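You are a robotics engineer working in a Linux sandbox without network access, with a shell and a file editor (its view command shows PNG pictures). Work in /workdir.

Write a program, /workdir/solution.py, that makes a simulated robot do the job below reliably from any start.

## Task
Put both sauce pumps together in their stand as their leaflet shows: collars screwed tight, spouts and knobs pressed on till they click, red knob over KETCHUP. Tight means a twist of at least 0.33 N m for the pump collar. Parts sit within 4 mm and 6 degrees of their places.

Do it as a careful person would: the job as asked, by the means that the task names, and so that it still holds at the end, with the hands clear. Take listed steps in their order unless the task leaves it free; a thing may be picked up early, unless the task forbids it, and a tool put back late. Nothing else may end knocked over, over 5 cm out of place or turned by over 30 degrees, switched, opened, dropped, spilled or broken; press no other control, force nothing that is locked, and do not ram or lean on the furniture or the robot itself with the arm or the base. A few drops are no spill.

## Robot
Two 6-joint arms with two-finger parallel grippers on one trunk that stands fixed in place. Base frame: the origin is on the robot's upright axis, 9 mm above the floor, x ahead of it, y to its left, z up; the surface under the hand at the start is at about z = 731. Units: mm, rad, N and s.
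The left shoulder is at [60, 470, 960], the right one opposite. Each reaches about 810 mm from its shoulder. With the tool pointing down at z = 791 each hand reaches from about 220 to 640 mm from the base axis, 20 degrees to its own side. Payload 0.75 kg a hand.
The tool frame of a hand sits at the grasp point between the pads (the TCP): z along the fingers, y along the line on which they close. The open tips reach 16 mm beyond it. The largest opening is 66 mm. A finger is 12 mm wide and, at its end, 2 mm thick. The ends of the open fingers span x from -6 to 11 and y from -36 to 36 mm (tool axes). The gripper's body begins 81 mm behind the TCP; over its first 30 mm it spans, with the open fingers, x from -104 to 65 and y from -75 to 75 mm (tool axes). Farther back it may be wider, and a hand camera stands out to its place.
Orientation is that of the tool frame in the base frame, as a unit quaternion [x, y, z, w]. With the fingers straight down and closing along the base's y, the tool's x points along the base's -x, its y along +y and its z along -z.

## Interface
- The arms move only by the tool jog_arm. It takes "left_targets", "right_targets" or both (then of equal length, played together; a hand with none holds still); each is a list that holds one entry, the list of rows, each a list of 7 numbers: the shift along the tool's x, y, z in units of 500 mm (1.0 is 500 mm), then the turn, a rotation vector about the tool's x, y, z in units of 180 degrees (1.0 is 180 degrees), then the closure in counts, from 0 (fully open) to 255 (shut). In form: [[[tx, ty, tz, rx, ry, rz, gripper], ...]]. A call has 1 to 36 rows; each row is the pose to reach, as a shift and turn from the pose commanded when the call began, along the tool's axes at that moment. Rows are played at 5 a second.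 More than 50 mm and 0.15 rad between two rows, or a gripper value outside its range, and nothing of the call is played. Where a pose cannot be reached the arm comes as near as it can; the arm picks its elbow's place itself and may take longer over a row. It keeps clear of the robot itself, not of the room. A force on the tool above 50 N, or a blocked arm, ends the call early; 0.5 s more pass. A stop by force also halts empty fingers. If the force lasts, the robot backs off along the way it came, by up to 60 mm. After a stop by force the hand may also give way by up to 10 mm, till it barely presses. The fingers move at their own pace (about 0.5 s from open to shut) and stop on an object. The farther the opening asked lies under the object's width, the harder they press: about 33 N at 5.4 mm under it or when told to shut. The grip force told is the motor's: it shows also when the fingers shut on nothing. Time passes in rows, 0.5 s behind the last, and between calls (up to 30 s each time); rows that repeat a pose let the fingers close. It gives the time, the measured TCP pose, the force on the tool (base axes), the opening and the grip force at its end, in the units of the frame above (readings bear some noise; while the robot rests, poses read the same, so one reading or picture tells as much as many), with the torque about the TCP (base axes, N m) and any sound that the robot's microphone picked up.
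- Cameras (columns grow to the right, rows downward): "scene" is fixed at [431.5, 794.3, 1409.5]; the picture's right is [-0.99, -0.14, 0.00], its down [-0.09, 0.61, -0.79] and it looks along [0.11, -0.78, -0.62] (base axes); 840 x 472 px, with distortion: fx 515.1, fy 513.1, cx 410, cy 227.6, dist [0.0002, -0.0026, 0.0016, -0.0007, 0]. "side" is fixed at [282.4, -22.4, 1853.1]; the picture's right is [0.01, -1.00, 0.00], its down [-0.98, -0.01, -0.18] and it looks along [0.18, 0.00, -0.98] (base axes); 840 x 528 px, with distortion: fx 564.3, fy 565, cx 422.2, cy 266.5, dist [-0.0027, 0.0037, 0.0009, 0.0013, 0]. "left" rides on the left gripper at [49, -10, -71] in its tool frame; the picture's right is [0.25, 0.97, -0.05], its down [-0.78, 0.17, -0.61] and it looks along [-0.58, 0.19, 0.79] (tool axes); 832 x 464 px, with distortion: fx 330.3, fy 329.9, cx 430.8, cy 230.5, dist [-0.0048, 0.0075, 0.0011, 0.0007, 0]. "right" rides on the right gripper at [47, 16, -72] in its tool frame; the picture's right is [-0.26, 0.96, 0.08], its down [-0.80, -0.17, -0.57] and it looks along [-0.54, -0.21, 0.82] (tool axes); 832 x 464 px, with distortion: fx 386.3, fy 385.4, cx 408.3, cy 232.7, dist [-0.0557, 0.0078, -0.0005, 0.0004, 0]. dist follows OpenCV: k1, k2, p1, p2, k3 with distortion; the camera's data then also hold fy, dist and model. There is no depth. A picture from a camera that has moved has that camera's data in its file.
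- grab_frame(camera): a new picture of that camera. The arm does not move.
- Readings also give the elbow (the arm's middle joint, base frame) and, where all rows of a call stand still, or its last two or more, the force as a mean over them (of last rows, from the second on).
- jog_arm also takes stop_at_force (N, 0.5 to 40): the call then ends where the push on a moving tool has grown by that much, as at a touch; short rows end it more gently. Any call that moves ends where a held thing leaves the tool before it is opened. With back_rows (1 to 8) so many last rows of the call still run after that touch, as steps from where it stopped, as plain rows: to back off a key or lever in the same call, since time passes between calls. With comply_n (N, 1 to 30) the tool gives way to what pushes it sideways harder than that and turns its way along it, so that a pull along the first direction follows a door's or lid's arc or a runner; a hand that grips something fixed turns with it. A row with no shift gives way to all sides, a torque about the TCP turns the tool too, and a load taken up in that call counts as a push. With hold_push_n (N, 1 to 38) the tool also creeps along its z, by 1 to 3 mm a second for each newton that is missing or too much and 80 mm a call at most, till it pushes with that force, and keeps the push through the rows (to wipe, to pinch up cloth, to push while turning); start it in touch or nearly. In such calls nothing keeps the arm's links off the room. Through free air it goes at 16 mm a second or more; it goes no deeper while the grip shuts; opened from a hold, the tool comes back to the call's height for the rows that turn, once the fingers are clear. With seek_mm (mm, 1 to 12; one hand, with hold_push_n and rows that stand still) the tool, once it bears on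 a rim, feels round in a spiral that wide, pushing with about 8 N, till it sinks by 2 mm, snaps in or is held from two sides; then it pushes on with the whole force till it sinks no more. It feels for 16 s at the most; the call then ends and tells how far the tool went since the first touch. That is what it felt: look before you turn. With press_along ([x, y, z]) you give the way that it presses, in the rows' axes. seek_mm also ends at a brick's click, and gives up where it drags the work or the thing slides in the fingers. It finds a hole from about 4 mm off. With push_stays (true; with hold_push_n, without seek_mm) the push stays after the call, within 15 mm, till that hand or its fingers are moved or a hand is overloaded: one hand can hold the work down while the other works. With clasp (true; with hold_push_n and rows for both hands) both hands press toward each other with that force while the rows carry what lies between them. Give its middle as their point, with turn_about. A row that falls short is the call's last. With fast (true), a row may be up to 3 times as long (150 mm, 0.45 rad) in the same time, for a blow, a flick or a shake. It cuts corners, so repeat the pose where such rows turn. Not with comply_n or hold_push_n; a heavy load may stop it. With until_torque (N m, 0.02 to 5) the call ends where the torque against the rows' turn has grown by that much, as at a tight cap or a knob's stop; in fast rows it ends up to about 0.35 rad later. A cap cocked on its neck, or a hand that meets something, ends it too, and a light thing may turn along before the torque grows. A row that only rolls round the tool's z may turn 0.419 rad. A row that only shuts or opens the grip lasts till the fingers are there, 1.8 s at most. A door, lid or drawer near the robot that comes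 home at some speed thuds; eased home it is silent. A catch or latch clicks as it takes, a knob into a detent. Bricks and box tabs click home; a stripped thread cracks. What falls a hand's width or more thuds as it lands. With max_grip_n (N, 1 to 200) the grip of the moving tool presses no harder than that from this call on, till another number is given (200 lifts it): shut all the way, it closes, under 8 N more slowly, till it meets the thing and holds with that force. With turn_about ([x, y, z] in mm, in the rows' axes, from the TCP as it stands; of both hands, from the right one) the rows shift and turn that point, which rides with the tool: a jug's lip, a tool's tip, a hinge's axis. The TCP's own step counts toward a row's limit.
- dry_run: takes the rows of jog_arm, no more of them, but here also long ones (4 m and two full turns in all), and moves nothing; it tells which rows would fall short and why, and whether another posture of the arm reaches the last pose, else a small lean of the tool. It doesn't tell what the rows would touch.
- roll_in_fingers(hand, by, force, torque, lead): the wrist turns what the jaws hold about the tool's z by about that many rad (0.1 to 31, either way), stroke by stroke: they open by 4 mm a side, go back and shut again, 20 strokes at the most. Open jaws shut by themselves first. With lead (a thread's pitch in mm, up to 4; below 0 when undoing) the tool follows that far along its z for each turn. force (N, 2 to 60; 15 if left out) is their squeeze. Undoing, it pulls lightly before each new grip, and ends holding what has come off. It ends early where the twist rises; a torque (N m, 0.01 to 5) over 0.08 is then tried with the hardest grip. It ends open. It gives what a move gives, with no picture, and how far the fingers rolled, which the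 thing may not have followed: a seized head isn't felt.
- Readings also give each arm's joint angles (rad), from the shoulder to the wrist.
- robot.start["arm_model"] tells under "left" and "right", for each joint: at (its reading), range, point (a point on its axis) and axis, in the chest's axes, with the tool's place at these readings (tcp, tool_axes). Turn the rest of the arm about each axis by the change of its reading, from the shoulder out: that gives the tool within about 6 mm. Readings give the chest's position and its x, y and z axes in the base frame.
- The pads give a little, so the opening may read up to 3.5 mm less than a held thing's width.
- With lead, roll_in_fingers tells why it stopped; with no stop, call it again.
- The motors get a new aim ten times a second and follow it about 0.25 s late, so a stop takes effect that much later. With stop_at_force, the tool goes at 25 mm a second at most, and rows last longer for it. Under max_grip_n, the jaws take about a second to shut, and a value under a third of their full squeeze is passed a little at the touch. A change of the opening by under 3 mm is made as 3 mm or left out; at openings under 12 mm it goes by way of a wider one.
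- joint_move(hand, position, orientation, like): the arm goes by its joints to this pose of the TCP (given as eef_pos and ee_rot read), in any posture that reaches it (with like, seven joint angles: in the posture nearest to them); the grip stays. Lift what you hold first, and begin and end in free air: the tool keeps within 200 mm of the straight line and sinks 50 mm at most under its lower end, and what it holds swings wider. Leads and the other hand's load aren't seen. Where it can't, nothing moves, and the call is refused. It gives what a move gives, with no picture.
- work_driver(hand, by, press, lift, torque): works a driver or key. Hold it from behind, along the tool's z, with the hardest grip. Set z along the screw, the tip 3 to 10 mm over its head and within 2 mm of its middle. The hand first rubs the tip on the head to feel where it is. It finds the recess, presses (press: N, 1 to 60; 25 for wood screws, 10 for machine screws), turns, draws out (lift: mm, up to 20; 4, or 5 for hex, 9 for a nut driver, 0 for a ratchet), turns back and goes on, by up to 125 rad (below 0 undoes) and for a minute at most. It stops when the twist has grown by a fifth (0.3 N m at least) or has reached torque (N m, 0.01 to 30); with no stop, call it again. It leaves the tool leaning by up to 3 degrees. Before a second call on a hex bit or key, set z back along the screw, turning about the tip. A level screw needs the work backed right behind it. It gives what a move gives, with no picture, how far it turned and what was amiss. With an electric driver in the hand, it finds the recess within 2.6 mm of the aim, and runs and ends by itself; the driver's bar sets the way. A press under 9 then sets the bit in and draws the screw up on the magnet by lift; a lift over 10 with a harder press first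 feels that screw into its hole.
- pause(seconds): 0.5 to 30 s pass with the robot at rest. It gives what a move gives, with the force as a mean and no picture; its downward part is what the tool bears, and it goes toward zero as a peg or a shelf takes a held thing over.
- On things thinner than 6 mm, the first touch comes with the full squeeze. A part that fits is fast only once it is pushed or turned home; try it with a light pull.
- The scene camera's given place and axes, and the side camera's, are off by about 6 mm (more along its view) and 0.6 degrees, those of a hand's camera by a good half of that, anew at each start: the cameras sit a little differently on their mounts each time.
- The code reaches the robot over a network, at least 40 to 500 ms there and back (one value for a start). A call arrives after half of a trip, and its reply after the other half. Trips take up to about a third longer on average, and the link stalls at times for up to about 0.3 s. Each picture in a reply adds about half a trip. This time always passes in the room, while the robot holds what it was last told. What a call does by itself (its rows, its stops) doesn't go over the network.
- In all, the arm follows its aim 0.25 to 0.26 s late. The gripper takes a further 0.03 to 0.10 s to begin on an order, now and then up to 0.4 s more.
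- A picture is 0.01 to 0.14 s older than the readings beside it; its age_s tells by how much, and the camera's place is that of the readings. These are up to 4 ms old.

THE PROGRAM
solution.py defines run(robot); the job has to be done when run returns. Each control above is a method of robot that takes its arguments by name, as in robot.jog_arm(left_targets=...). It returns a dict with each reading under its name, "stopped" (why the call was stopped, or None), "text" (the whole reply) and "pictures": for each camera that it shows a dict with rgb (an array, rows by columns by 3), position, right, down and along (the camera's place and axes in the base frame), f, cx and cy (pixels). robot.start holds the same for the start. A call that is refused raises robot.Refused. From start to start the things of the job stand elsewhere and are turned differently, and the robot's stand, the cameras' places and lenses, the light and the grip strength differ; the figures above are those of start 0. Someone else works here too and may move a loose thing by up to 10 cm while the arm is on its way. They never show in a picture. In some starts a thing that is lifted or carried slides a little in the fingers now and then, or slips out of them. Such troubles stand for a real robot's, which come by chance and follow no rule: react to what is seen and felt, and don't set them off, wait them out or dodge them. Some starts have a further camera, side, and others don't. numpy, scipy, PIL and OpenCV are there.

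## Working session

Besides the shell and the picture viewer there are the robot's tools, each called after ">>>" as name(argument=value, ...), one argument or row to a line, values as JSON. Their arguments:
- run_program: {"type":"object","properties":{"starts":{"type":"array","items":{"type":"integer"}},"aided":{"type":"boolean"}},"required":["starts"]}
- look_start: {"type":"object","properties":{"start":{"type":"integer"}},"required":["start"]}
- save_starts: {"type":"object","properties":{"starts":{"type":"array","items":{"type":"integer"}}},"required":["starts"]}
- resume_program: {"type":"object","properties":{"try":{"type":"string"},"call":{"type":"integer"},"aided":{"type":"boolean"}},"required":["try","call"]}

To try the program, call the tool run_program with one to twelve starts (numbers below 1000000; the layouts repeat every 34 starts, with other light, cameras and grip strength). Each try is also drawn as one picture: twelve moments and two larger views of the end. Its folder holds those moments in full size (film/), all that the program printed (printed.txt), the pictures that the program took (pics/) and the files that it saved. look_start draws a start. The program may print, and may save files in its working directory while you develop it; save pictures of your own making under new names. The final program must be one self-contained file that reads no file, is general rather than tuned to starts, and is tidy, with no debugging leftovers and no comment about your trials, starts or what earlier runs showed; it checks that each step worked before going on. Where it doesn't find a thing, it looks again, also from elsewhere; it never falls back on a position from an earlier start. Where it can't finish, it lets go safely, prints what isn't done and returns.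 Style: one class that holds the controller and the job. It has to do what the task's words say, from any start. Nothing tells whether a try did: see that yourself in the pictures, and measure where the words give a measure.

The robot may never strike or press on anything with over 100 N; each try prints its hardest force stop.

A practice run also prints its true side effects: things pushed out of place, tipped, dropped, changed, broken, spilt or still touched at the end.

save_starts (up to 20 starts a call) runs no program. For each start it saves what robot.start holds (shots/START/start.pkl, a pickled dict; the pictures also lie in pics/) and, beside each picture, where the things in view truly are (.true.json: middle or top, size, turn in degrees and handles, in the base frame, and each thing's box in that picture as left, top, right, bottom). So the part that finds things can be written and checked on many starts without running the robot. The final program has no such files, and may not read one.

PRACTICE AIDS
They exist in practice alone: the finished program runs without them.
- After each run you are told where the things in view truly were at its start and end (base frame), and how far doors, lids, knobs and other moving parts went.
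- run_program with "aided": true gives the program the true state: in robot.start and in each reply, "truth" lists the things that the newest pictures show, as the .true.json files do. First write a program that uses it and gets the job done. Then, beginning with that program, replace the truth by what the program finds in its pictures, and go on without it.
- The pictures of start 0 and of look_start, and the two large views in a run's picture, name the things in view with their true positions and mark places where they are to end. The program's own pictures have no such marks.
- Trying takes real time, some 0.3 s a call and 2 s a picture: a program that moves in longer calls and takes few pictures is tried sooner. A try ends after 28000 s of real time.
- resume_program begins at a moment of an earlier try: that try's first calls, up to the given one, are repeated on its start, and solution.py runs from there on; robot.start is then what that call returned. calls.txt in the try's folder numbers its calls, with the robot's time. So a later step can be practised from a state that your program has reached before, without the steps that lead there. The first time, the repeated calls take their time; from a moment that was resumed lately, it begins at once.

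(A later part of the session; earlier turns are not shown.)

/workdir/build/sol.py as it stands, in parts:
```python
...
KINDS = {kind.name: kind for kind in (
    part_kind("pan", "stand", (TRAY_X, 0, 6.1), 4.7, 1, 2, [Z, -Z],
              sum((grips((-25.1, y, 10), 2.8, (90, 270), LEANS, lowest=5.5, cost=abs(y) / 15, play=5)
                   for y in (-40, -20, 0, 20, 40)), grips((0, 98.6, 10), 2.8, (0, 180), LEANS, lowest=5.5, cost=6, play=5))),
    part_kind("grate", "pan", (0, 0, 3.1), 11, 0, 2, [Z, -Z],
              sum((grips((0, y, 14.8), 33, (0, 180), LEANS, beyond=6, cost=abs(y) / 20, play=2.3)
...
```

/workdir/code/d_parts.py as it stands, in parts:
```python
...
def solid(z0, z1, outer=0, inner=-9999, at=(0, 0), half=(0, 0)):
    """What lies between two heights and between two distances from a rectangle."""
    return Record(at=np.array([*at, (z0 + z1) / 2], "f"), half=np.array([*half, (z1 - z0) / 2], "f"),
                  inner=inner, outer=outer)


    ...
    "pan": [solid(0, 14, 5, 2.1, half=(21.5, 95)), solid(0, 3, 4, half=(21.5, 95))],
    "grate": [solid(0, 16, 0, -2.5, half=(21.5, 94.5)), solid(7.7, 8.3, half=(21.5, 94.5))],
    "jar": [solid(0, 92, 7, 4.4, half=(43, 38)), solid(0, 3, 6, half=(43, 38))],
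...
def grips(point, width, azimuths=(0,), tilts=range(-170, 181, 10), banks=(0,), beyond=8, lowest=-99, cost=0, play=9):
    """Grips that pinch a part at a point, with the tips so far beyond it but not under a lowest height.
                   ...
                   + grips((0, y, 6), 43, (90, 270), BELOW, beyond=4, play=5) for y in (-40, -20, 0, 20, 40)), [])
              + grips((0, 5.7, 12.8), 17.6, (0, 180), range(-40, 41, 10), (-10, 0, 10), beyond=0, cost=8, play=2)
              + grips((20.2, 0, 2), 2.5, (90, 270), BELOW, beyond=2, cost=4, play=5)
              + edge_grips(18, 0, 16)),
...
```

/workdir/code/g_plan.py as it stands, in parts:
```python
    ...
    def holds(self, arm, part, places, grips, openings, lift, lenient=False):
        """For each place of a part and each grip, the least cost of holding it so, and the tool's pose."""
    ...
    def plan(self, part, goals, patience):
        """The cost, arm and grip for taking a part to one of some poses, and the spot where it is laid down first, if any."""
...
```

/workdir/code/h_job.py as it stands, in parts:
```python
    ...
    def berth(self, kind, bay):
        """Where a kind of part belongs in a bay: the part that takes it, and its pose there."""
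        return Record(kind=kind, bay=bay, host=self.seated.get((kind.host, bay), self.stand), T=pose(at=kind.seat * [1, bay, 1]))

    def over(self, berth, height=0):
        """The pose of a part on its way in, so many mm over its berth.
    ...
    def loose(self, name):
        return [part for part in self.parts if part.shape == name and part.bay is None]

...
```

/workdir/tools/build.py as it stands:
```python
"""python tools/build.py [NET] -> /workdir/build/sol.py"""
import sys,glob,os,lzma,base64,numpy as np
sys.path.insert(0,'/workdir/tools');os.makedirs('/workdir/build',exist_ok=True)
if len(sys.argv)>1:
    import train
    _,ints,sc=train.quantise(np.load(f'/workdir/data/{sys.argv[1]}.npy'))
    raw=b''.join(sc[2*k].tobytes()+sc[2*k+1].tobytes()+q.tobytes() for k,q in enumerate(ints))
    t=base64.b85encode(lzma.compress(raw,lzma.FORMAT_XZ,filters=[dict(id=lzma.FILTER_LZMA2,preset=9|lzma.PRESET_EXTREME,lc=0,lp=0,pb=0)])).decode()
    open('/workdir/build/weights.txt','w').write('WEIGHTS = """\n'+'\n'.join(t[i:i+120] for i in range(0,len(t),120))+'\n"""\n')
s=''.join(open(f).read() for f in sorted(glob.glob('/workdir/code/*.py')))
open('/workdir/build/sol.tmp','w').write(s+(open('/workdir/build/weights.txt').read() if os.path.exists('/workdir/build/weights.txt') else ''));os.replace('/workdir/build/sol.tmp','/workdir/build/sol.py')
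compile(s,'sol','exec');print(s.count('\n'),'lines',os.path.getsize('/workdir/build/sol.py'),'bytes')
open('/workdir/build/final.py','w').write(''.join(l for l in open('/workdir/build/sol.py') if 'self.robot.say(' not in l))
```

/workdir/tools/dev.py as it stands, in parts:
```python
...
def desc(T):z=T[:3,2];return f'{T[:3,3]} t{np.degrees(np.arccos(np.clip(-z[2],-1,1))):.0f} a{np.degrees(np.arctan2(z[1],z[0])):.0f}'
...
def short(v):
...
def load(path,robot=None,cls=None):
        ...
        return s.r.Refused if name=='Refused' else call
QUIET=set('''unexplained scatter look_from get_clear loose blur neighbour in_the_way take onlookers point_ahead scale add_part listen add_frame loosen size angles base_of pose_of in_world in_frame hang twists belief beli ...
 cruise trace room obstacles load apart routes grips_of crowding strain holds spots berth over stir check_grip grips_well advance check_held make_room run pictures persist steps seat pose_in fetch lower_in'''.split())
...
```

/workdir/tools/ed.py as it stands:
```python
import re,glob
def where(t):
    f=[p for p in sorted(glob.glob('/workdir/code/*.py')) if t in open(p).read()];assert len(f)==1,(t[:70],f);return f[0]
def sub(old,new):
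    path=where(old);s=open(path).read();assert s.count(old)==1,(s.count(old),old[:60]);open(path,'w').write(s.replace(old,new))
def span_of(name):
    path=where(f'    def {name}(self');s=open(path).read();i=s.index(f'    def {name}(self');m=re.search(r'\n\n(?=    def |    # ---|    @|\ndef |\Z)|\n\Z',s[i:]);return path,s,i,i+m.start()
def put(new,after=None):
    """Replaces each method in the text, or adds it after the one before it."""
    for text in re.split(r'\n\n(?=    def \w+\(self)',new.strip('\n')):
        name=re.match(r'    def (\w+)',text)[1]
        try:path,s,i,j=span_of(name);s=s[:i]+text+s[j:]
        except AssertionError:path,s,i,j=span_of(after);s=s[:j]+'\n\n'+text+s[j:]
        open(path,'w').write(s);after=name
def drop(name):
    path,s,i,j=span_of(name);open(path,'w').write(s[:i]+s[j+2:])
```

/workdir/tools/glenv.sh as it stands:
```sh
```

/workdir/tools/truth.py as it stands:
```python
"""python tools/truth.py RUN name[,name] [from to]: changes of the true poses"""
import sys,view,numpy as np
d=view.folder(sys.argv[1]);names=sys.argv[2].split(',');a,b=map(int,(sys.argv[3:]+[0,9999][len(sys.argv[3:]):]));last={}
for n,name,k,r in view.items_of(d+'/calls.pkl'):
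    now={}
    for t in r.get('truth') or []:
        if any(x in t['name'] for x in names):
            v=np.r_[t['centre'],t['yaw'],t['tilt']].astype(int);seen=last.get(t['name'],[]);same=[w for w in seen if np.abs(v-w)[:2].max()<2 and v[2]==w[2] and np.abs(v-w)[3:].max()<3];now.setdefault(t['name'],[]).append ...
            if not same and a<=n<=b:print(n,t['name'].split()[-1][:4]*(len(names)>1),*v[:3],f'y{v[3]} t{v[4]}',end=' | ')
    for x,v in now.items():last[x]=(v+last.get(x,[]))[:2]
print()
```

>>> run_program(
  starts=[151,153,159,166],
  aided=true,
)

```text
start 151: the program ran to its end; ended at 1592 s after 874 calls; force stops 0; side effects: none; picture: runs/025_start151/film.png
truly, at the start (base frame, mm): drip pan middle [484.0, 128.0, 766.0], turned 81.0 degrees; drip grate middle [443.0, -363.0, 766.0], turned 91.0 degrees; pump barrel middle [591.0, 46.0, 803.0], turned 171.0 degrees; valve ball middle [436.0, -48.0, 766.0], turned -39.0 degrees; pump spring middle [509.0, 268.0, 782.0], turned -27.0 degrees; pump plunger middle [563.0, 198.0, 793.0], turned -99.0 degrees; sauce jar middle [688.0, 58.0, 802.0], turned -162.0 degrees; pump lid middle [681.0, 178.0, 771.0], turned -170.0 degrees; pump barrel middle [567.0, -281.0, 803.0], turned -36.0 degrees; valve ball middle [505.0, -265.0, 766.0], turned 68.0 degrees; pump spring middle [562.0, -448.0, 782.0], turned -174.0 degrees; pump plunger middle [572.0, -496.0, 793.0], turned 37.0 degrees; sauce jar middle [650.0, -314.0, 802.0], turned 87.0 degrees; pump lid middle [638.0, -440.0, 771.0], turned 120.0 degrees; pump collar middle [535.0, 34.0, 771.0], turned 128.0 degrees; pump spout middle [553.0, 259.0, 765.0], turned 53.0 degrees
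truly, at the end (base frame, mm): drip pan middle [511.0, -111.0, 773.0], turned 86.0 degrees; drip grate middle [509.0, -112.0, 778.0], turned 86.0 degrees; pump barrel middle [618.0, -72.0, 835.0], turned -157.0 degrees; valve ball middle [618.0, -72.0, 804.0], turned -33.0 degrees; pump spring middle [618.0, -72.0, 822.0], turned -69.0 degrees; pump plunger middle [617.0, -70.0, 879.0], turned -96.0 degrees; sauce jar middle [601.0, -69.0, 809.0], turned 84.0 degrees; pump lid middle [601.0, -69.0, 859.0], turned -97.0 degrees; pump barrel middle [609.0, -173.0, 835.0], turned -52.0 degrees; valve ball middle [609.0, -173.0, 804.0], turned 135.0 degrees; pump plunger middle [607.0, -173.0, 879.0], turned 65.0 degrees; sauce jar middle [592.0, -171.0, 809.0], turned 86.0 degrees; pump lid middle [591.0, -172.0, 859.0], turned -94.0 degrees; pump collar middle [617.0, -71.0, 871.0], turned -46.0 degrees; pump spout middle [545.0, -63.0, 883.0], turned -95.0 degrees; red pump knob middle [616.0, -68.0, 914.0], turned 157.0 degrees
Trouble: the jar has slid in the grip
Both pumps are put together.
calls 873 time 1592 cpu 191 seated 20

start 153: the program ran to its end; ended at 985 s after 641 calls; force stops 0; side effects: sp collar k is still touched; picture: runs/025_start153/film.png
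truly, at the start (base frame, mm): drip pan middle [453.0, 176.0, 760.0], turned 91.0 degrees; drip grate middle [464.0, -318.0, 761.0], turned 91.0 degrees; pump barrel middle [571.0, 95.0, 798.0], turned 151.0 degrees; valve ball middle [510.0, 233.0, 765.0], turned -89.0 degrees; pump spring middle [549.0, 214.0, 777.0], turned 24.0 degrees; pump plunger middle [433.0, 60.0, 788.0], turned -4.0 degrees; sauce jar middle [668.0, 114.0, 797.0], turned 97.0 degrees; pump lid middle [645.0, 254.0, 765.0], turned -78.0 degrees; pump barrel middle [578.0, -232.0, 798.0], turned 17.0 degrees; valve ball middle [509.0, -374.0, 761.0], turned 106.0 degrees; pump spring middle [596.0, -327.0, 777.0], turned -2.0 degrees; pump plunger middle [438.0, -202.0, 788.0], turned -39.0 degrees; sauce jar middle [663.0, -265.0, 797.0], turned 18.0 degrees; pump lid middle [664.0, -394.0, 765.0], turned 84.0 degrees; pump collar middle [513.0, 91.0, 766.0], turned -146.0 degrees; pump spout middle [505.0, 304.0, 759.0], turned 106.0 degrees
truly, at the end (base frame, mm): drip pan middle [506.0, -72.0, 768.0], turned 91.0 degrees; drip grate middle [505.0, -70.0, 772.0], turned 91.0 degrees; pump barrel middle [612.0, -15.0, 830.0], turned 91.0 degrees; pump plunger middle [612.0, -16.0, 874.0], turned -36.0 degrees; sauce jar middle [594.0, -16.0, 804.0], turned 91.0 degrees; pump lid middle [595.0, -15.0, 853.0], turned -89.0 degrees; pump barrel middle [612.0, -115.0, 830.0], turned 8.0 degrees; pump plunger middle [608.0, -118.0, 874.0], turned -86.0 degrees; sauce jar middle [595.0, -117.0, 804.0], turned 92.0 degrees; pump lid middle [595.0, -116.0, 853.0], turned -88.0 degrees; pump collar middle [612.0, -16.0, 886.0], turned -175.0 degrees; pump spout middle [505.0, 304.0,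 758.0], turned 106.0 degrees; red pump knob middle [513.0, 189.0, 768.0], turned 48.0 degrees; pump collar middle [522.0, -220.0, 766.0], turned 23.0 degrees; pump spout middle [562.0, -419.0, 780.0], turned -89.0 degrees; yellow pump knob middle [387.0, -117.0, 764.0], turned -95.0 degrees
Trouble: the collar does not go in
Trouble: the collar does not go in
dev limit
calls 638 time 985 cpu 146 seated 14

start 159: the program ran to its end; ended at 390 s after 193 calls; force stops 0; side effects: none; picture: runs/025_start159/film.png
truly, at the start (base frame, mm): drip pan middle [428.0, 220.0, 751.0], turned -99.0 degrees; drip grate middle [366.0, -328.0, 752.0], turned -34.0 degrees; pump barrel middle [541.0, 143.0, 790.0], turned 23.0 degrees; valve ball middle [485.0, 276.0, 752.0], turned 108.0 degrees; pump spring middle [557.0, 236.0, 768.0], turned 38.0 degrees; pump plunger middle [477.0, 137.0, 779.0], turned 8.0 degrees; sauce jar middle [635.0, 155.0, 788.0], turned -75.0 degrees; pump lid middle [638.0, 305.0, 757.0], turned 105.0 degrees; pump barrel middle [517.0, -185.0, 790.0], turned -175.0 degrees; valve ball middle [472.0, -293.0, 752.0], turned 51.0 degrees; pump spring middle [441.0, -273.0, 768.0], turned -159.0 degrees; pump plunger middle [512.0, -246.0, 779.0], turned -90.0 degrees; sauce jar middle [612.0, -229.0, 788.0], turned 79.0 degrees; pump lid middle [600.0, -347.0, 757.0], turned -165.0 degrees; pump collar middle [377.0, 67.0, 755.0], turned 52.0 degrees; pump spout middle [544.0, 327.0, 751.0], turned -106.0 degrees
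truly, at the end (base frame, mm): drip pan middle [314.0, 149.0, 742.0], turned 89.0 degrees; drip grate middle [366.0, -328.0, 752.0], turned -34.0 degrees; pump barrel middle [541.0, 143.0, 790.0], turned 23.0 degrees; valve ball middle [485.0, 276.0, 752.0], turned 108.0 degrees; pump spring middle [557.0, 236.0, 768.0], turned 38.0 degrees; pump plunger middle [477.0, 138.0, 779.0], turned 6.0 degrees; sauce jar middle [635.0, 154.0, 788.0], turned -75.0 degrees; pump lid middle [638.0, 305.0, 757.0], turned 105.0 degrees; pump barrel middle [517.0, -185.0, 790.0], turned -175.0 degrees; valve ball middle [472.0, -293.0, 752.0], turned 51.0 degrees; pump spring middle [441.0, -273.0, 768.0], turned -159.0 degrees; pump plunger middle [512.0, -246.0, 779.0], turned -90.0 degrees; sauce jar middle [612.0, -229.0, 788.0], turned 79.0 degrees; pump lid middle [600.0, -347.0, 757.0], turned -165.0 degrees; pump collar middle [376.0, 67.0, 755.0], turned 52.0 degrees; pump spout middle [544.0, 327.0, 752.0], turned -106.0 degrees
Trouble: the pan does not go in
Trouble: the pan does not go in
Trouble: something lies in the way of the pan
Trouble: the pan does not go in
Trouble: the pan is not in the grip
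dev limit
calls 193 time 390 cpu 99 seated 0

start 166: the program ran to its end; ended at 330 s after 183 calls; force stops 0; side effects: none; picture: runs/025_start166/film.png
truly, at the start (base frame, mm): drip pan middle [381.0, 318.0, 760.0], turned -90.0 degrees; drip grate middle [427.0, -283.0, 761.0], turned 96.0 degrees; pump barrel middle [368.0, 76.0, 800.0], turned -36.0 degrees; valve ball middle [411.0, 442.0, 761.0], turned -6.0 degrees; pump spring middle [538.0, -137.0, 778.0], turned -128.0 degrees; pump plunger middle [505.0, 303.0, 789.0], turned -60.0 degrees; sauce jar middle [586.0, 262.0, 798.0], turned -173.0 degrees; pump lid middle [589.0, 439.0, 765.0], turned 116.0 degrees; pump barrel middle [384.0, -3.0, 800.0], turned 24.0 degrees; valve ball middle [393.0, -121.0, 761.0], turned 71.0 degrees; pump spring middle [564.0, -210.0, 778.0], turned 79.0 degrees; pump plunger middle [455.0, 379.0, 789.0], turned 10.0 degrees; sauce jar middle [634.0, -124.0, 798.0], turned 85.0 degrees; pump lid middle [638.0, -264.0, 765.0], turned -36.0 degrees; pump collar middle [448.0, 234.0, 766.0], turned 47.0 degrees; pump spout middle [472.0, 433.0, 781.0], turned -86.0 degrees
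truly, at the end (base frame, mm): drip pan middle [454.0, 62.0, 768.0], turned -86.0 degrees; drip grate middle [434.0, -277.0, 761.0], turned 96.0 degrees; pump barrel middle [369.0, 76.0, 800.0], turned -36.0 degrees; valve ball middle [411.0, 442.0, 761.0], turned -6.0 degrees; pump spring middle [538.0, -137.0, 778.0], turned -128.0 degrees; pump plunger middle [505.0, 304.0, 789.0], turned -60.0 degrees; sauce jar middle [586.0, 262.0, 798.0], turned -173.0 degrees; pump lid middle [589.0, 439.0, 765.0], turned 116.0 degrees; pump barrel middle [385.0, -3.0, 800.0], turned 24.0 degrees; valve ball middle [393.0, -121.0, 761.0], turned 71.0 degrees; pump spring middle [565.0, -210.0, 778.0], turned 79.0 degrees; pump plunger middle [455.0, 379.0, 789.0], turned 10.0 degrees; sauce jar middle [634.0, -124.0, 798.0], turned 85.0 degrees; pump lid middle [638.0, -263.0, 765.0], turned -36.0 degrees; pump collar middle [448.0, 234.0, 766.0], turned 47.0 degrees; pump spout middle [472.0, 433.0, 781.0], turned -86.0 degrees
Trouble: the way to the grate is blocked
Trouble: the way to the grate is blocked
Trouble: the way to the grate is blocked
Trouble: the way to the grate is blocked
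Trouble: the way to the grate is blocked
Trouble: the way to the grate is blocked
Trouble: the way to the grate is blocked
Trouble: the way to the grate is blocked
Trouble: the way to the grate is blocked
Trouble: the grate is not in the grip
Trouble: the way to the grate is blocked
Not done: grate, jar, jar, lid, lid, barrel, barrel, ball, ball, spring, spring, plunger, plunger, collar, collar, knob, knob, spout, spout
calls 183 time 330 cpu 69 seated 1
```

```bash
cd /workdir && . tools/env.sh; ts_ 025_166 0 85 150 | grep -v "find .*#.* 0\.[5-9]" | head -90
```

```text
0 survey
4 find_stand left,right,scene,side
4 look side stand 0.48
4 look scene stand 0.61
4 look R stand 0.73
4 look L stand 0.68
4 look_round left
5 hop L [290.5 194.5 1102.2] t2 a145 err [-4.9 -1.2 -2.1] 
7 look L stand 0.64
9 look L stand 0.57
11 look L stand 0.59
13 look L stand 0.58
13 look_round right
14 hop R [281.6 -77.7 1053.4] t5 a-100 err [1.2 -11.2 -4.3] 
16 look R stand 0.72
18 look R stand 0.74
20 look R stand 0.68
22 look R stand 0.70 sta1:0.58
22 clearance pan#23 arr(1, 4, 4) ((platform,[0. 0. 0.] t180 a0,1),(ground,[535.3 64.7 752.3] t180 a2,0.98),(mat,[535.3 64.7 752.3] t180 a2,0.98),(stan
22 clearance pan#23 arr(1, 4, 4) ((platform,[0. 0. 0.] t180 a0,1),(ground,[535.3 64.7 752.3] t180 a2,0.98),(mat,[535.3 64.7 752.3] t180 a2,0.98),(stan
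22 clearance grate#24 arr(1, 4, 4) ((platform,[0. 0. 0.] t180 a0,1),(ground,[535.3 64.7 752.3] t180 a2,0.98),(mat,[535.3 64.7 752.3] t180 a2,0.98),(st
22 clearance grate#24 arr(1, 4, 4) ((platform,[0. 0. 0.] t180 a0,1),(ground,[535.3 64.7 752.3] t180 a2,0.98),(mat,[535.3 64.7 752.3] t180 a2,0.98),(st
22 clearance jar#25 arr(1, 4, 4) ((platform,[0. 0. 0.] t180 a0,1),(ground,[535.3 64.7 752.3] t180 a2,0.98),(mat,[535.3 64.7 752.3] t180 a2,0.98),(stan
22 clearance jar#25 arr(1, 4, 4) ((platform,[0. 0. 0.] t180 a0,1),(ground,[535.3 64.7 752.3] t180 a2,0.98),(mat,[535.3 64.7 752.3] t180 a2,0.98),(stan
22 clearance jar#25 arr(1, 4, 4) ((platform,[0. 0. 0.] t180 a0,1),(ground,[535.3 64.7 752.3] t180 a2,0.98),(mat,[535.3 64.7 752.3] t180 a2,0.98),(stan
22 clearance jar#26 arr(1, 4, 4) ((platform,[0. 0. 0.] t180 a0,1),(ground,[535.3 64.7 752.3] t180 a2,0.98),(mat,[535.3 64.7 752.3] t180 a2,0.98),(stan
22 clearance jar#26 arr(1, 4, 4) ((platform,[0. 0. 0.] t180 a0,1),(ground,[535.3 64.7 752.3] t180 a2,0.98),(mat,[535.3 64.7 752.3] t180 a2,0.98),(stan
22 clearance jar#26 arr(1, 4, 4) ((platform,[0. 0. 0.] t180 a0,1),(ground,[535.3 64.7 752.3] t180 a2,0.98),(mat,[535.3 64.7 752.3] t180 a2,0.98),(stan
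22 clearance jar#26 arr(1, 4, 4) ((platform,[0. 0. 0.] t180 a0,1),(ground,[535.3 64.7 752.3] t180 a2,0.98),(mat,[535.3 64.7 752.3] t180 a2,0.98),(stan
22 clearance jar#26 arr(1, 4, 4) ((platform,[0. 0. 0.] t180 a0,1),(ground,[535.3 64.7 752.3] t180 a2,0.98),(mat,[535.3 64.7 752.3] t180 a2,0.98),(stan
22 clearance jar#26 arr(1, 4, 4) ((platform,[0. 0. 0.] t180 a0,1),(ground,[535.3 64.7 752.3] t180 a2,0.98),(mat,[535.3 64.7 752.3] t180 a2,0.98),(stan
22 clearance jar#26 arr(1, 4, 4) ((platform,[0. 0. 0.] t180 a0,1),(ground,[535.3 64.7 752.3] t180 a2,0.98),(mat,[535.3 64.7 752.3] t180 a2,0.98),(stan
22 clearance jar#26 arr(1, 4, 4) ((platform,[0. 0. 0.] t180 a0,1),(ground,[535.3 64.7 752.3] t180 a2,0.98),(mat,[535.3 64.7 752.3] t180 a2,0.98),(stan
22 clearance lid#27 arr(1, 4, 4) ((platform,[0. 0. 0.] t180 a0,1),(ground,[535.3 64.7 752.3] t180 a2,0.98),(mat,[535.3 64.7 752.3] t180 a2,0.98),(stan
22 clearance lid#27 arr(1, 4, 4) ((platform,[0. 0. 0.] t180 a0,1),(ground,[535.3 64.7 752.3] t180 a2,0.98),(mat,[535.3 64.7 752.3] t180 a2,0.98),(stan
22 clearance lid#28 arr(1, 4, 4) ((platform,[0. 0. 0.] t180 a0,1),(ground,[535.3 64.7 752.3] t180 a2,0.98),(mat,[535.3 64.7 752.3] t180 a2,0.98),(stan
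22 clearance barrel#29 arr(1, 4, 4) ((platform,[0. 0. 0.] t180 a0,1),(ground,[535.3 64.7 752.3] t180 a2,0.98),(mat,[535.3 64.7 752.3] t180 a2,0.98),(s
22 clearance barrel#29 arr(1, 4, 4) ((platform,[0. 0. 0.] t180 a0,1),(ground,[535.3 64.7 752.3] t180 a2,0.98),(mat,[535.3 64.7 752.3] t180 a2,0.98),(s
22 clearance barrel#30 arr(1, 4, 4) ((platform,[0. 0. 0.] t180 a0,1),(ground,[535.3 64.7 752.3] t180 a2,0.98),(mat,[535.3 64.7 752.3] t180 a2,0.98),(s
22 clearance spout#31 arr(1, 4, 4) ((platform,[0. 0. 0.] t180 a0,1),(ground,[535.3 64.7 752.3] t180 a2,0.98),(mat,[535.3 64.7 752.3] t180 a2,0.98),(st
22 clearance spout#31 arr(1, 4, 4) ((platform,[0. 0. 0.] t180 a0,1),(ground,[535.3 64.7 752.3] t180 a2,0.98),(mat,[535.3 64.7 752.3] t180 a2,0.98),(st
22 clearance spout#31 arr(1, 4, 4) ((platform,[0. 0. 0.] t180 a0,1),(ground,[535.3 64.7 752.3] t180 a2,0.98),(mat,[535.3 64.7 752.3] t180 a2,0.98),(st
22 clearance spout#31 arr(1, 4, 4) ((platform,[0. 0. 0.] t180 a0,1),(ground,[535.3 64.7 752.3] t180 a2,0.98),(mat,[535.3 64.7 752.3] t180 a2,0.98),(st
22 clearance spout#32 arr(1, 4, 4) ((platform,[0. 0. 0.] t180 a0,1),(ground,[535.3 64.7 752.3] t180 a2,0.98),(mat,[535.3 64.7 752.3] t180 a2,0.98),(st
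22 clearance spout#32 arr(1, 4, 4) ((platform,[0. 0. 0.] t180 a0,1),(ground,[535.3 64.7 752.3] t180 a2,0.98),(mat,[535.3 64.7 752.3] t180 a2,0.98),(st
22 clearance plunger#33 arr(1, 4, 4) ((platform,[0. 0. 0.] t180 a0,1),(ground,[535.3 64.7 752.3] t180 a2,0.98),(mat,[535.3 64.7 752.3] t180 a2,0.98),(
22 clearance plunger#33 arr(1, 4, 4) ((platform,[0. 0. 0.] t180 a0,1),(ground,[535.3 64.7 752.3] t180 a2,0.98),(mat,[535.3 64.7 752.3] t180 a2,0.98),(
22 clearance plunger#34 arr(1, 4, 4) ((platform,[0. 0. 0.] t180 a0,1),(ground,[535.3 64.7 752.3] t180 a2,0.98),(mat,[535.3 64.7 752.3] t180 a2,0.98),(
22 clearance plunger#34 arr(1, 4, 4) ((platform,[0. 0. 0.] t180 a0,1),(ground,[535.3 64.7 752.3] t180 a2,0.98),(mat,[535.3 64.7 752.3] t180 a2,0.98),(
22 clearance plunger#34 arr(1, 4, 4) ((platform,[0. 0. 0.] t180 a0,1),(ground,[535.3 64.7 752.3] t180 a2,0.98),(mat,[535.3 64.7 752.3] t180 a2,0.98),(
22 clearance plunger#34 arr(1, 4, 4) ((platform,[0. 0. 0.] t180 a0,1),(ground,[535.3 64.7 752.3] t180 a2,0.98),(mat,[535.3 64.7 752.3] t180 a2,0.98),(
22 clearance collar#35 arr(1, 4, 4) ((platform,[0. 0. 0.] t180 a0,1),(ground,[535.3 64.7 752.3] t180 a2,0.98),(mat,[535.3 64.7 752.3] t180 a2,0.98),(s
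22 clearance collar#35 arr(1, 4, 4) ((platform,[0. 0. 0.] t180 a0,1),(ground,[535.3 64.7 752.3] t180 a2,0.98),(mat,[535.3 64.7 752.3] t180 a2,0.98),(s
22 clearance collar#36 arr(1, 4, 4) ((platform,[0. 0. 0.] t180 a0,1),(ground,[535.3 64.7 752.3] t180 a2,0.98),(mat,[535.3 64.7 752.3] t180 a2,0.98),(s
22 clearance spring#37 arr(1, 4, 4) ((platform,[0. 0. 0.] t180 a0,1),(ground,[535.3 64.7 752.3] t180 a2,0.98),(mat,[535.3 64.7 752.3] t180 a2,0.98),(s
22 clearance spring#37 arr(1, 4, 4) ((platform,[0. 0. 0.] t180 a0,1),(ground,[535.3 64.7 752.3] t180 a2,0.98),(mat,[535.3 64.7 752.3] t180 a2,0.98),(s
22 clearance spring#38 arr(1, 4, 4) ((platform,[0. 0. 0.] t180 a0,1),(ground,[535.3 64.7 752.3] t180 a2,0.98),(mat,[535.3 64.7 752.3] t180 a2,0.98),(s
22 clearance spring#38 arr(1, 4, 4) ((platform,[0. 0. 0.] t180 a0,1),(ground,[535.3 64.7 752.3] t180 a2,0.98),(mat,[535.3 64.7 752.3] t180 a2,0.98),(s
22 clearance knob#39 arr(1, 4, 4) ((platform,[0. 0. 0.] t180 a0,1),(ground,[535.3 64.7 752.3] t180 a2,0.98),(mat,[535.3 64.7 752.3] t180 a2,0.98),(sta
22 clearance knob#39 arr(1, 4, 4) ((platform,[0. 0. 0.] t180 a0,1),(ground,[535.3 64.7 752.3] t180 a2,0.98),(mat,[535.3 64.7 752.3] t180 a2,0.98),(sta
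22 redness knob#39 33 -> 0.12 
22 clearance knob#40 arr(1, 4, 4) ((platform,[0. 0. 0.] t180 a0,1),(ground,[535.3 64.7 752.3] t180 a2,0.98),(mat,[535.3 64.7 752.3] t180 a2,0.98),(sta
22 redness knob#40 33 -> 0.66 
22 clearance ball#41 arr(1, 4, 4) ((platform,[0. 0. 0.] t180 a0,1),(ground,[535.3 64.7 752.3] t180 a2,0.98),(mat,[535.3 64.7 752.3] t180 a2,0.98),(sta
22 clearance ball#41 arr(1, 4, 4) ((platform,[0. 0. 0.] t180 a0,1),(ground,[535.3 64.7 752.3] t180 a2,0.98),(mat,[535.3 64.7 752.3] t180 a2,0.98),(sta
22 clearance ball#41 arr(1, 4, 4) ((platform,[0. 0. 0.] t180 a0,1),(ground,[535.3 64.7 752.3] t180 a2,0.98),(mat,[535.3 64.7 752.3] t180 a2,0.98),(sta
22 clearance ball#41 arr(1, 4, 4) ((platform,[0. 0. 0.] t180 a0,1),(ground,[535.3 64.7 752.3] t180 a2,0.98),(mat,[535.3 64.7 752.3] t180 a2,0.98),(sta
22 clearance ball#42 arr(1, 4, 4) ((platform,[0. 0. 0.] t180 a0,1),(ground,[535.3 64.7 752.3] t180 a2,0.98),(mat,[535.3 64.7 752.3] t180 a2,0.98),(sta
22 clearance ball#42 arr(1, 4, 4) ((platform,[0. 0. 0.] t180 a0,1),(ground,[535.3 64.7 752.3] t180 a2,0.98),(mat,[535.3 64.7 752.3] t180 a2,0.98),(sta
22 redness stand#1 8 1 -> 0.42 
22 redness stand#1 8 -1 -> 0.11 
22 real 2.2
22 put_in pan 0
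22 pose_in pan [-0. -0. -4.6 -50.9 265.2 -8.2] 0.8558201058201058
22 clearance pan#23 arr(2, 4, 4) ((grate,[417.4 -287.5 752.4] t180 a2,0.98)) 8
22 clearance pan#23 arr(2, 4, 4) ((jar,[581.3 255.3 752.3] t180 a2,0.98)) 8
22 clearance pan#23 arr(2, 4, 4) ((jar,[625.8 -130.4 752.3] t180 a2,0.98)) 8
22 clearance pan#23 arr(2, 4, 4) ((lid,[586. 432.8 752.3] t180 a2,0.98)) 8
22 clearance pan#23 arr(2, 4, 4) ((lid,[627.5 -270.3 752.3] t180 a2,0.98)) 8
22 clearance pan#23 arr(2, 4, 4) ((barrel,[361.9 71.4 752.4] t180 a2,0.98)) 8
22 clearance pan#23 arr(2, 4, 4) ((barrel,[376.9 -7.1 752.4] t180 a2,0.98)) 8
22 clearance pan#23 arr(2, 4, 4) ((spout,[532.3 -290.2 763.2] t88 a155,0.98)) 8
22 clearance pan#23 arr(2, 4, 4) ((spout,[499. 429.7 751.5] t179 a-162,0.98)) 8
22 clearance pan#23 arr(2, 4, 4) ((plunger,[451.5 374.6 752.4] t180 a2,0.98)) 8
22 clearance pan#23 arr(2, 4, 4) ((plunger,[501. 297.9 752.3] t180 a2,0.98)) 8
22 clearance pan#23 arr(2, 4, 4) ((collar,[461.3 -113.5 752.4] t180 a2,0.98)) 8
22 clearance pan#23 arr(2, 4, 4) ((collar,[443.8 229.1 752.4] t180 a2,0.98)) 8
22 clearance pan#23 arr(2, 4, 4) ((spring,[555.3 -215.7 751.8] t180 a2,0.98)) 8
22 clearance pan#23 arr(2, 4, 4) ((spring,[529.7 -142.6 751.8] t180 a2,0.98)) 8
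22 clearance pan#23 arr(2, 4, 4) ((knob,[466.5 -179.7 752.4] t180 a2,0.98)) 8
```

```bash
cd /workdir && sed -i "s/QUIET=set('''unexplained/QUIET=set('''clearance unexplained/" tools/dev.py && sed -i '/ clearance /d' runs/025_*/trace.txt && . tools/env.sh && ts_ 025_166 23 80 150 | head -70
```

```text
24 look L stand 0.74 sta1:0.21 pan23:0.92 plu34:0.56
25 glide L [352.4 312.9 791.9] t5 a-92 err [-0.2 0.6 0.3] F [1.5 0.2 1.9] w 12.0
26 look L stand 0.81 pan23:0.97
27 glide L [352.1 312.2 775.9] t5 a-91 err [0.7 -0.1 -0.2] F [0.8 0.2 2. ] w 12.0
28 open_to L 0.00 -> 2.0
29 glide L [352.1 312.2 810.9] t5 a-91 err [-1.2 0.8 -1.1] F [-0.6 1.2 -4.1] w 2.0
30 look L stand 0.76 pan23:0.94 held [374.2 314.8 787. ] tilt 0.6 yaw -1.0
30 insert L pan#0
33 look L stand 0.65 pan23:0.58 bar30:0.26 held [443.6 59.8 777.8] tilt 0.7 yaw 3.8
34 glide L [420.6 53.1 791.5] t4 a-82 err [-0.3 0.6 -1. ] F [-7.6 7.7 1.2] w 2.0
35 look L stand 0.61 pan23:0.65 bar29:0.38 bar30:0.20 held [443.5 58.1 768. ] tilt 0.5 yaw 4.0
36 glide L [420.8 53.2 790.8] t4 a-75 err [0.7 0.6 -0. ] F [0.3 -0.5 -1.8] w 2.0
37 look L stand 0.64 pan23:0.64 bar29:0.39 held [444.8 57.8 768.5] tilt 0.1 yaw 4.0
38 glide L [420.9 53.3 783.5] t4 a-73 err [0.9 -0.2 2. ] F [1. 0.1 3. ] w 2.0
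39 look L stand 0.71 pan23:0.71 bar29:0.44 held [444.8 57.3 763.6] tilt 0.7 yaw 4.5
39 wiggle L [421.3 53. 783.1] t4 a-72
41 look L stand 0.74 pan23:0.87 bar29:0.30 held [444. 57.4 762.7] tilt 0.9 yaw 4.3
42 glide L [421.3 53.5 782.7] t5 a-70 err [0.8 -0.2 1.1] F [6.2 -8.2 -1.6] w 2.0
43 open_to L 12.50 -> 12.0
44 glide L [420. 56.1 825.7] t5 a-69 err [-0.8 0.6 -1. ] F [-0.1 -1.1 -3.4] w 12.0
44 check_seat pan#23 left
45 look L stand 0.77 pan23:0.83
45 pose_in pan [0.6 1.1 0.3 0.2 -0. 1.2] 0.8283582089552238
45 real 3.6
45 put_in grate 0
45 pose_in grate [-0.6 -1.1 0.7 -55.9 -349.9 -9.9] None
45 plan grate#24 arr(1, 4, 4) 4 -> {cost=11.37 arm=right grip=598 spot=None} 
45 pick R grate#24 598
47 look R stand 0.77 gra24:0.74
48 glide R [425.5 -297.9 796.1] t14 a141 err [0.5 1.2 0.3] F [1.9 -0.6 2.1] w 21.2
49 look R stand 0.75 gra24:0.74 lid28:0.35
50 glide R [423.7 -295.3 780.2] t14 a141 err [1.6 -0.3 5. ] F [1. -0.9 11.5] w 21.2
51 glide R [423.7 -295.3 780.2] t14 a141 err [1.6 -0.3 5. ] F [0.8 -1.5 11.7] w 21.2
52 glide R [423.7 -295.3 780.2] t14 a141 err [1.7 -0.3 5. ] F [0.2 -1.5 11.7] w 21.2
53 glide R [423.7 -295.3 780.2] t14 a141 err [1.7 -0.2 5. ] F [0.2 -1.4 11.7] w 21.2
53 xx approach RuntimeError('the way to the grate is blocked')
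53 xx pick RuntimeError('the way to the grate is blocked')
53 recover
54 glide R [426.4 -297.1 795. ] t14 a140 err [-1.3 -0.9 -1. ] F [-0.3 1.1 -4.2] w 21.2
54 pose_in grate [-0.7 -1. 0.7 -56.2 -349.9 -10.2] 0.7351778656126482
54 plan grate#24 arr(1, 4, 4) 6 -> {cost=12.96 arm=right grip=599 spot=None} 
54 pick R grate#24 599
56 look R stand 0.86 gra24:0.92
57 glide R [420.1 -287.2 796.7] t10 a-86 err [0.6 -0.2 0.8] F [1.6 0.2 2.1] w 21.2
58 look R stand 0.89 gra24:0.98
59 glide R [420.2 -290.1 780.9] t10 a-86 err [0.9 1.7 4.8] F [-1.3 1.2 11.1] w 20.8
60 glide R [420.2 -290.1 780.9] t10 a-86 err [0.9 1.7 4.8] F [-1.2 0. 11.8] w 20.8
61 glide R [420.2 -290.1 780.9] t10 a-86 err [1. 1.7 4.8] F [-1.6 0.7 11.5] w 20.8
62 glide R [420.2 -290.1 780.9] t10 a-86 err [1. 1.7 4.8] F [-0.7 0.7 12.8] w 20.8
62 xx approach RuntimeError('the way to the grate is blocked')
62 xx pick RuntimeError('the way to the grate is blocked')
62 recover
63 glide R [421.1 -286.8 795.5] t10 a-84 err [-1.1 -0.3 -1.4] F [-1.1 0. -3.8] w 21.2
63 pose_in grate [-0.6 -0.9 0.8 -56.4 -349.9 -10.1] 0.9787234042553191
63 plan grate#24 arr(1, 4, 4) 8 -> {cost=13.72 arm=right grip=574 spot=None} 
63 pick R grate#24 574
65 look R stand 0.84 gra24:0.92
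66 glide R [420.1 -287.8 796.7] t10 a96 err [0.9 0.3 0.6] F [1.6 -0.9 2.1] w 21.2
67 look R stand 0.89 gra24:0.96
68 glide R [419.7 -285. 780.7] t10 a96 err [1.1 -0.2 4.5] F [-3.1 -3.5 13.5] w 21.2
69 glide R [419.7 -285. 780.7] t10 a96 err [1. -0.1 4.8] F [-7.4 -4.5 8.6] w 21.2
70 glide R [419.7 -285. 780.7] t10 a96 err [1.6 0.4 4.7] F [0.3 -1. 12.1] w 21.2
71 glide R [419.7 -285. 780.7] t10 a96 err [1.5 0.5 4.7] F [1.7 -0.8 12.6] w 21.2
71 xx approach RuntimeError('the way to the grate is blocked')
71 xx pick RuntimeError('the way to the grate is blocked')
71 recover
72 glide R [421.4 -286.3 795.3] t10 a93 err [0.1 0.5 0.5] F [3.8 2.7 -4.7] w 21.2
72 pose_in grate [-0.7 -1.1 0.7 -56.5 -350.1 -10.1] 0.9585492227979274
72 plan spout#31 arr(84, 4, 4) 4 -> {cost=5.48 arm=right grip=684 spot=None}
72 pick R spout#31 684
```

```bash
cd /workdir && . tools/env.sh && python tools/view.py 025_166 49,58,67,35 cols=2 mode=o scale=.7 2>&1 | tail -2; grep -n -i -A12 '"grate"' code/a_geom.py | head -30; ts_ 025_166 72 183 150 | grep "plan\|xx pick\|pose_in" | cut -c1-110
```

```text
226:    "grate": [box(-21.5, 21.5, -94.5, 94.5, 13.5, 16, [L.grate_side, L.grate_side, L.grate]),
227-              box(-21.5, -19, -94.5, 94.5, 0, 13.5, L.grate_side), box(19, 21.5, -94.5, 94.5, 0, 13.5, L.grate_side)],
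228-    "jar": [lathe([(None, 0), (5.6, 0), (6.6, 1), (7, 91.4), (6.4, 92), (4.6, 92), (4.2, 3), (None, 3)],
229-                  [L.jar] * 5 + [L.jar_in] * 2, half=(43, 38), n=20)],
230-    "lid": [box(-52, 52, -47, 47, 6, 8.1, [L.lid_under, L.lid, L.lid]),
231-            lathe([(-2, 6), (-2, 0), (0, 0), (0, 6)], L.lid_under, half=(45.5, 40.5), n=4),
232-            lathe([(18, 8.1), (18, 12.8), (18.9, 13.8), (18.9, 22.5), (18.2, 24.6), (14.3, 24.6), (14.3, 8.2),
233-                   (None, 8.2)], [L.neck] * 5 + [L.neck_in] * 2, (NECK_X, 0)),
234-            lathe([(10.4, 8.1), (10.4, 22.5), (6, 22.5), (6, 8.2), (None, 8.2)], [L.socket] * 2 + [L.socket_in] * 2,
235-                  (SOCKET_X, 0), n=20)],
236-    "barrel": [lathe([(None, 0), (11.5, 0), (13.7, 3), (13.7, 85), (17.5, 85), (17.5, 95), (12, 95), (12, 6), (None, 6)],
237-                     [L.barrel] * 3 + [L.flange] * 3 + [L.bore] * 2)],
238-    "ball": [lathe([(8.06 * np.sin(a), 8 - 8.06 * np.cos(a)) for a in np.linspace(0, np.pi, 11)], L.ball, n=20)],
72 pose_in grate [-0.7 -1.1 0.7 -56.5 -350.1 -10.1] 0.9585492227979274
72 plan spout#31 arr(84, 4, 4) 4 -> {cost=5.48 arm=right grip=684 spot=None}
86 pose_in grate [-0.1 -1.1 0.9 -55. -351.8 -14.1] 0.9324324324324325
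86 plan knob#39 arr(39, 4, 4) 4 -> {cost=0.47 arm=right grip=32 spot=None}
101 pose_in grate [-0.1 -1.2 0.8 -55.3 -352.3 -14.2] 0.9827586206896551
101 plan grate#24 arr(1, 4, 4) 10 -> {cost=16.97 arm=right grip=601 spot=None} 
109 xx pick RuntimeError('the way to the grate is blocked')
110 pose_in grate [-0.1 -1.3 0.7 -55. -352.1 -14.2] 0.9540816326530612
110 plan grate#24 arr(1, 4, 4) 12 -> {cost=12.16 arm=right grip=574 spot=None} 
118 xx pick RuntimeError('the way to the grate is blocked')
119 pose_in grate [-0.1 -1.3 0.8 -52.3 -350.5 -14.1] 0.9157894736842105
119 plan grate#24 arr(1, 4, 4) 14 -> {cost=13.77 arm=right grip=575 spot=None} 
127 xx pick RuntimeError('the way to the grate is blocked')
128 pose_in grate [-0. -1.2 1. -49.9 -349.3 -14.1] 0.9082125603864735
128 plan grate#24 arr(1, 4, 4) 16 -> {cost=13.87 arm=right grip=574 spot=None} 
136 xx pick RuntimeError('the way to the grate is blocked')
137 pose_in grate [-0.1 -1.3 1.1 -49.3 -348.9 -14.2] 0.8711340206185567
137 plan grate#24 arr(1, 4, 4) 18 -> {cost=14.87 arm=right grip=575 spot=None} 
145 xx pick RuntimeError('the way to the grate is blocked')
146 pose_in grate [-0. -1.2 1.4 -49.5 -348.8 -14.1] 0.9086538461538461
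146 plan grate#24 arr(1, 4, 4) 20 -> {cost=17.45 arm=right grip=574 spot=None} 
154 xx pick RuntimeError('the way to the grate is blocked')
155 pose_in grate [-0.1 -1.4 1.4 -48.8 -348.5 -14.1] 0.8691099476439791
155 plan grate#24 arr(1, 4, 4) 22 -> {cost=12.44 arm=right grip=573 spot=None} 
164 xx pick RuntimeError('the grate is not in the grip')
172 pose_in grate [-0. -1.2 1.3 -47.3 -347.3 -13.8] 0.7615894039735099
172 plan grate#24 arr(1, 4, 4) 24 -> {cost=19.59 arm=right grip=599 spot=None} 
180 xx pick RuntimeError('the way to the grate is blocked')
```

View /workdir/v/a.png

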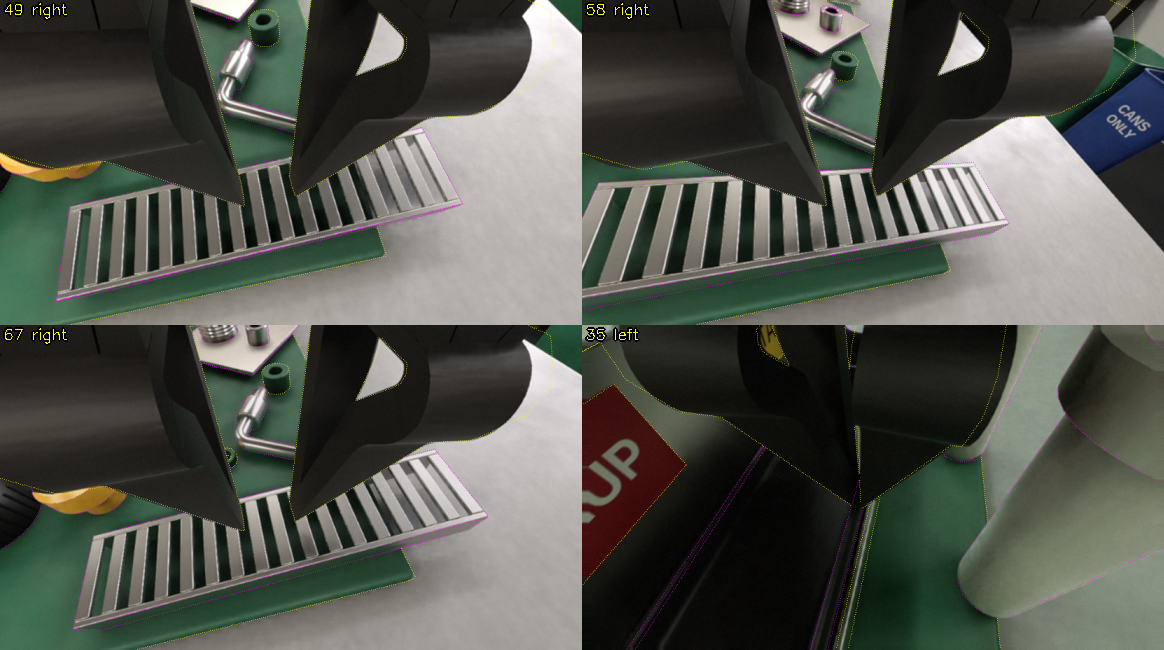

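```bash
cd /workdir && . tools/env.sh && cat > /tmp/e2.py <<'EOF'
from ed import *
sub('''              + grips((0, 5.7, 12.8), 17.6, (0, 180), range(-40, 41, 10), (-10, 0, 10), beyond=0, cost=8, play=2)
''','')
sub('''"grate": [solid(0, 16, 0, -2.5, half=(21.5, 94.5)), solid(7.7, 8.3, half=(21.5, 94.5))],''','''"grate": [solid(0, 16, 0, -2.5, half=(21.5, 94.5)), solid(8, 16, half=(21.5, 94.5))],''')
EOF
python /tmp/e2.py; python tools/build.py; cat > /tmp/t.py <<'EOF'
from dev import *
c=load('/workdir/runs/025_start166/state_0045_put_in.pkl')
class R:
    def say(s,*a):pass
c.robot=R()
k=KINDS['grate'];b=c.berth(k,0);p=c.loose('grate')[0]
pl=c.plan(p,c.over(b,k.drop)[None],4);print(short(pl),k.holds.widths[pl.grip],desc(k.holds.tips[pl.grip]))
EOF
python /tmp/t.py; ts_ 025_159 20 75 150 | grep -v "find .*#.* 0\.[5-9]\|redness" | head -60
```

```text
2078 lines 445492 bytes
{cost=inf arm=left grip=0 spot=None} 43.0 [ -0.  -47.5  12.7] t70 a-90
20 look R stand 0.65 sta1:0.55
22 look R stand 0.76
22 real 2.2
22 put_in pan 0
22 pose_in pan [-0. -0. -4.7 -52.2 248.8 -8.2] 0.9088507265521797
22 plan pan#23 arr(1, 4, 4) 4 -> {cost=8.54 arm=left grip=220 spot=None} 
22 pick L pan#23 220
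24 look L stand 0.68 sta1:0.54 pan23:0.73 gra24:0.00 spo32:0.25 bal42:0.50
24 find grate#24 0.31 [394.1 -353.8 765.9] tilt 168.3 yaw -81.3
25 glide L [413.3 221.9 784.5] t15 a-100 err [-0.1 0.4 -0.8] F [-5.3 2.8 2.1] w 11.5
26 look L stand 0.66 sta1:0.45 pan23:0.77 gra24:0.07 spr37:0.53 bal42:0.10
26 find grate#24 0.33 [384.3 -334.2 762.3] tilt 172.4 yaw 135.4
27 glide L [412.9 219.9 768.5] t15 a-100 err [0.1 0.3 1. ] F [-3.8 3.2 1.6] w 11.5
28 open_to L 0.00 -> 1.8
29 glide L [412.9 219.9 803.5] t15 a-100 err [-1.3 -0.5 -0.9] F [0.1 -0.1 -5.6] w 1.8
30 look L stand 0.74 pan23:0.88 gra24:0.14 spr37:0.11 held [434.4 215.9 778. ] tilt 0.8 yaw -9.8
30 insert L pan#0
35 look L R stand 0.71 pan23:0.48 bal42:0.34 held [460.3 -20.5 767.8] tilt 1.3 yaw -5.3
36 glide L [438.2 -19.3 783.9] t14 a-92 err [0.1 0.9 0.3] F [-9. 9.9 1.6] w 1.8
38 look L R stand 0.69 pan23:0.42 spo32:0.12 spr37:0.52 bal42:0.31 held [461.4 -19.9 759.7] tilt 0.3 yaw -4.7
38 find spout#32 0.38 [540. -470.7 747.8] tilt 100.5 yaw -76.5
39 glide L [438.1 -19.3 777. ] t15 a-92 err [0.5 0.7 3.8] F [-1.1 2.5 4.9] w 1.8
39 wiggle L [438.1 -19.5 777. ] t14 a-92
42 look L R stand 0.69 pan23:0.45 jar26:0.38 spo32:0.35 spr37:0.48 bal42:0.37 held [460.9 -22.3 754.8] tilt 1.4 yaw -4.3
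43 glide L [438.2 -19.1 783.1] t16 a-90 err [-1.2 -1.8 -2.3] F [9.8 -11.1 -3.6] w 1.8
44 glide L [438.2 -19.1 783.1] t16 a-90 err [0.1 -0.7 -2.3] F [6.8 -7. -3.8] w 1.8
45 glide L [438.2 -19.1 783.1] t16 a-90 err [-0.3 -0.4 -0.3] F [9.6 -11.2 -3.6] w 1.8
47 look L R stand 0.71 pan23:0.45 spr37:0.56 bal42:0.49 held [460.9 -20.9 759.7] tilt 0.3 yaw -4.8
48 glide L [438.2 -19.3 776. ] t16 a-90 err [-0.6 0. 3.6] F [-3.6 4.7 6. ] w 1.8
48 wiggle L [438.3 -19.1 776. ] t16 a-90
51 look L R stand 0.72 pan23:0.51 jar26:0.19 spo32:0.35 spr37:0.48 bal42:0.36 held [461.6 -21.1 754.7] tilt 1.8 yaw -5.1
51 find jar#26 0.39 [647.6 185.2 797.1] tilt 78.0 yaw 50.4
52 glide L [438.4 -19. 782.4] t18 a-89 err [-1. -2.1 -1.3] F [8.6 -11.1 -4.1] w 1.8
53 glide L [438.4 -19. 782.4] t18 a-89 err [-0.6 -0.6 -0.9] F [9.8 -10.2 -4.1] w 1.8
55 look L R stand 0.71 pan23:0.46 jar26:0.20 spo32:0.43 spr37:0.54 bal42:0.32 held [460.6 -21.6 758.5] tilt 0.4 yaw -4.8
56 glide L [438.4 -19. 775.2] t18 a-89 err [1.7 -1.7 5.3] F [-8.5 7.6 4.8] w 1.8
56 wiggle L [438.3 -18.9 775.5] t18 a-88
59 look L R stand 0.70 pan23:0.49 jar26:0.22 spo32:0.14 bal42:0.29 held [461.2 -21.2 755.4] tilt 1.5 yaw -4.9
59 find spout#32 0.43 [467.6 -413.6 752. ] tilt 93.0 yaw 57.6
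59 xx insert RuntimeError('the pan does not go in')
59 recover
60 glide L [437.9 -19.6 857.9] t18 a-87 err [0.1 0.4 -0.2] F [-0.3 0. -3.6] w 1.8
60 insert L pan#0
64 look L R stand 0.70 pan23:0.40 jar26:0.40 spo32:0.19 held [461.6 -22.7 770.7] tilt 0.6 yaw -4.9
64 find spout#32 0.41 [544.2 -463.2 751.2] tilt 106.4 yaw -68.6
65 glide L [438.5 -19. 781.2] t19 a-87 err [0.1 0.3 -2.1] F [2.1 -2.3 2.5] w 1.8
66 glide L [438.5 -19. 781.2] t19 a-87 err [-0.1 0.1 -0.3] F [5.7 -6.3 -3.8] w 1.8
68 look L R stand 0.75 pan23:0.49 spo32:0.52 spr37:0.38 held [461.2 -20.9 758.6] tilt 0.3 yaw -4.3
69 glide L [438.6 -19. 774.2] t19 a-87 err [-0.1 0.1 3.5] F [-8.2 9.2 6.8] w 1.8
71 look L R stand 0.72 pan23:0.46 jar26:0.58 spo32:0.36 bal42:0.41 held [461.2 -20.6 755.6] tilt 1.1 yaw -4.2
71 wiggle L [439. -19.3 773.9] t19 a-88
74 look L R stand 0.71 pan23:0.45 spo32:0.33 spr37:0.58 bal42:0.15 held [460.8 -22.8 755.7] tilt 1.7 yaw -4.2
75 glide L [438.8 -18.6 780.2] t21 a-86 err [-1.2 -0.4 0.2] F [8.4 -9.3 -2.7] w 1.8
```

```bash
cd /workdir && . tools/env.sh && python tools/view.py 025_159 37,38,41,42 cols=2 mode=o scale=.8 2>&1 | tail -2; python tools/truth.py 025_159 pan 28 60 | cut -c1-150 | head -20
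```

```text
28  440 272 752 y-99 t0 | 29  439 272 785 y-99 t0 | 31  457 36 841 y-95 t3 | 32  464 37 774 y-95 t1 | 36  464 37 767 y-94 t1 | 39  464 37 764 y-94 t1 
```

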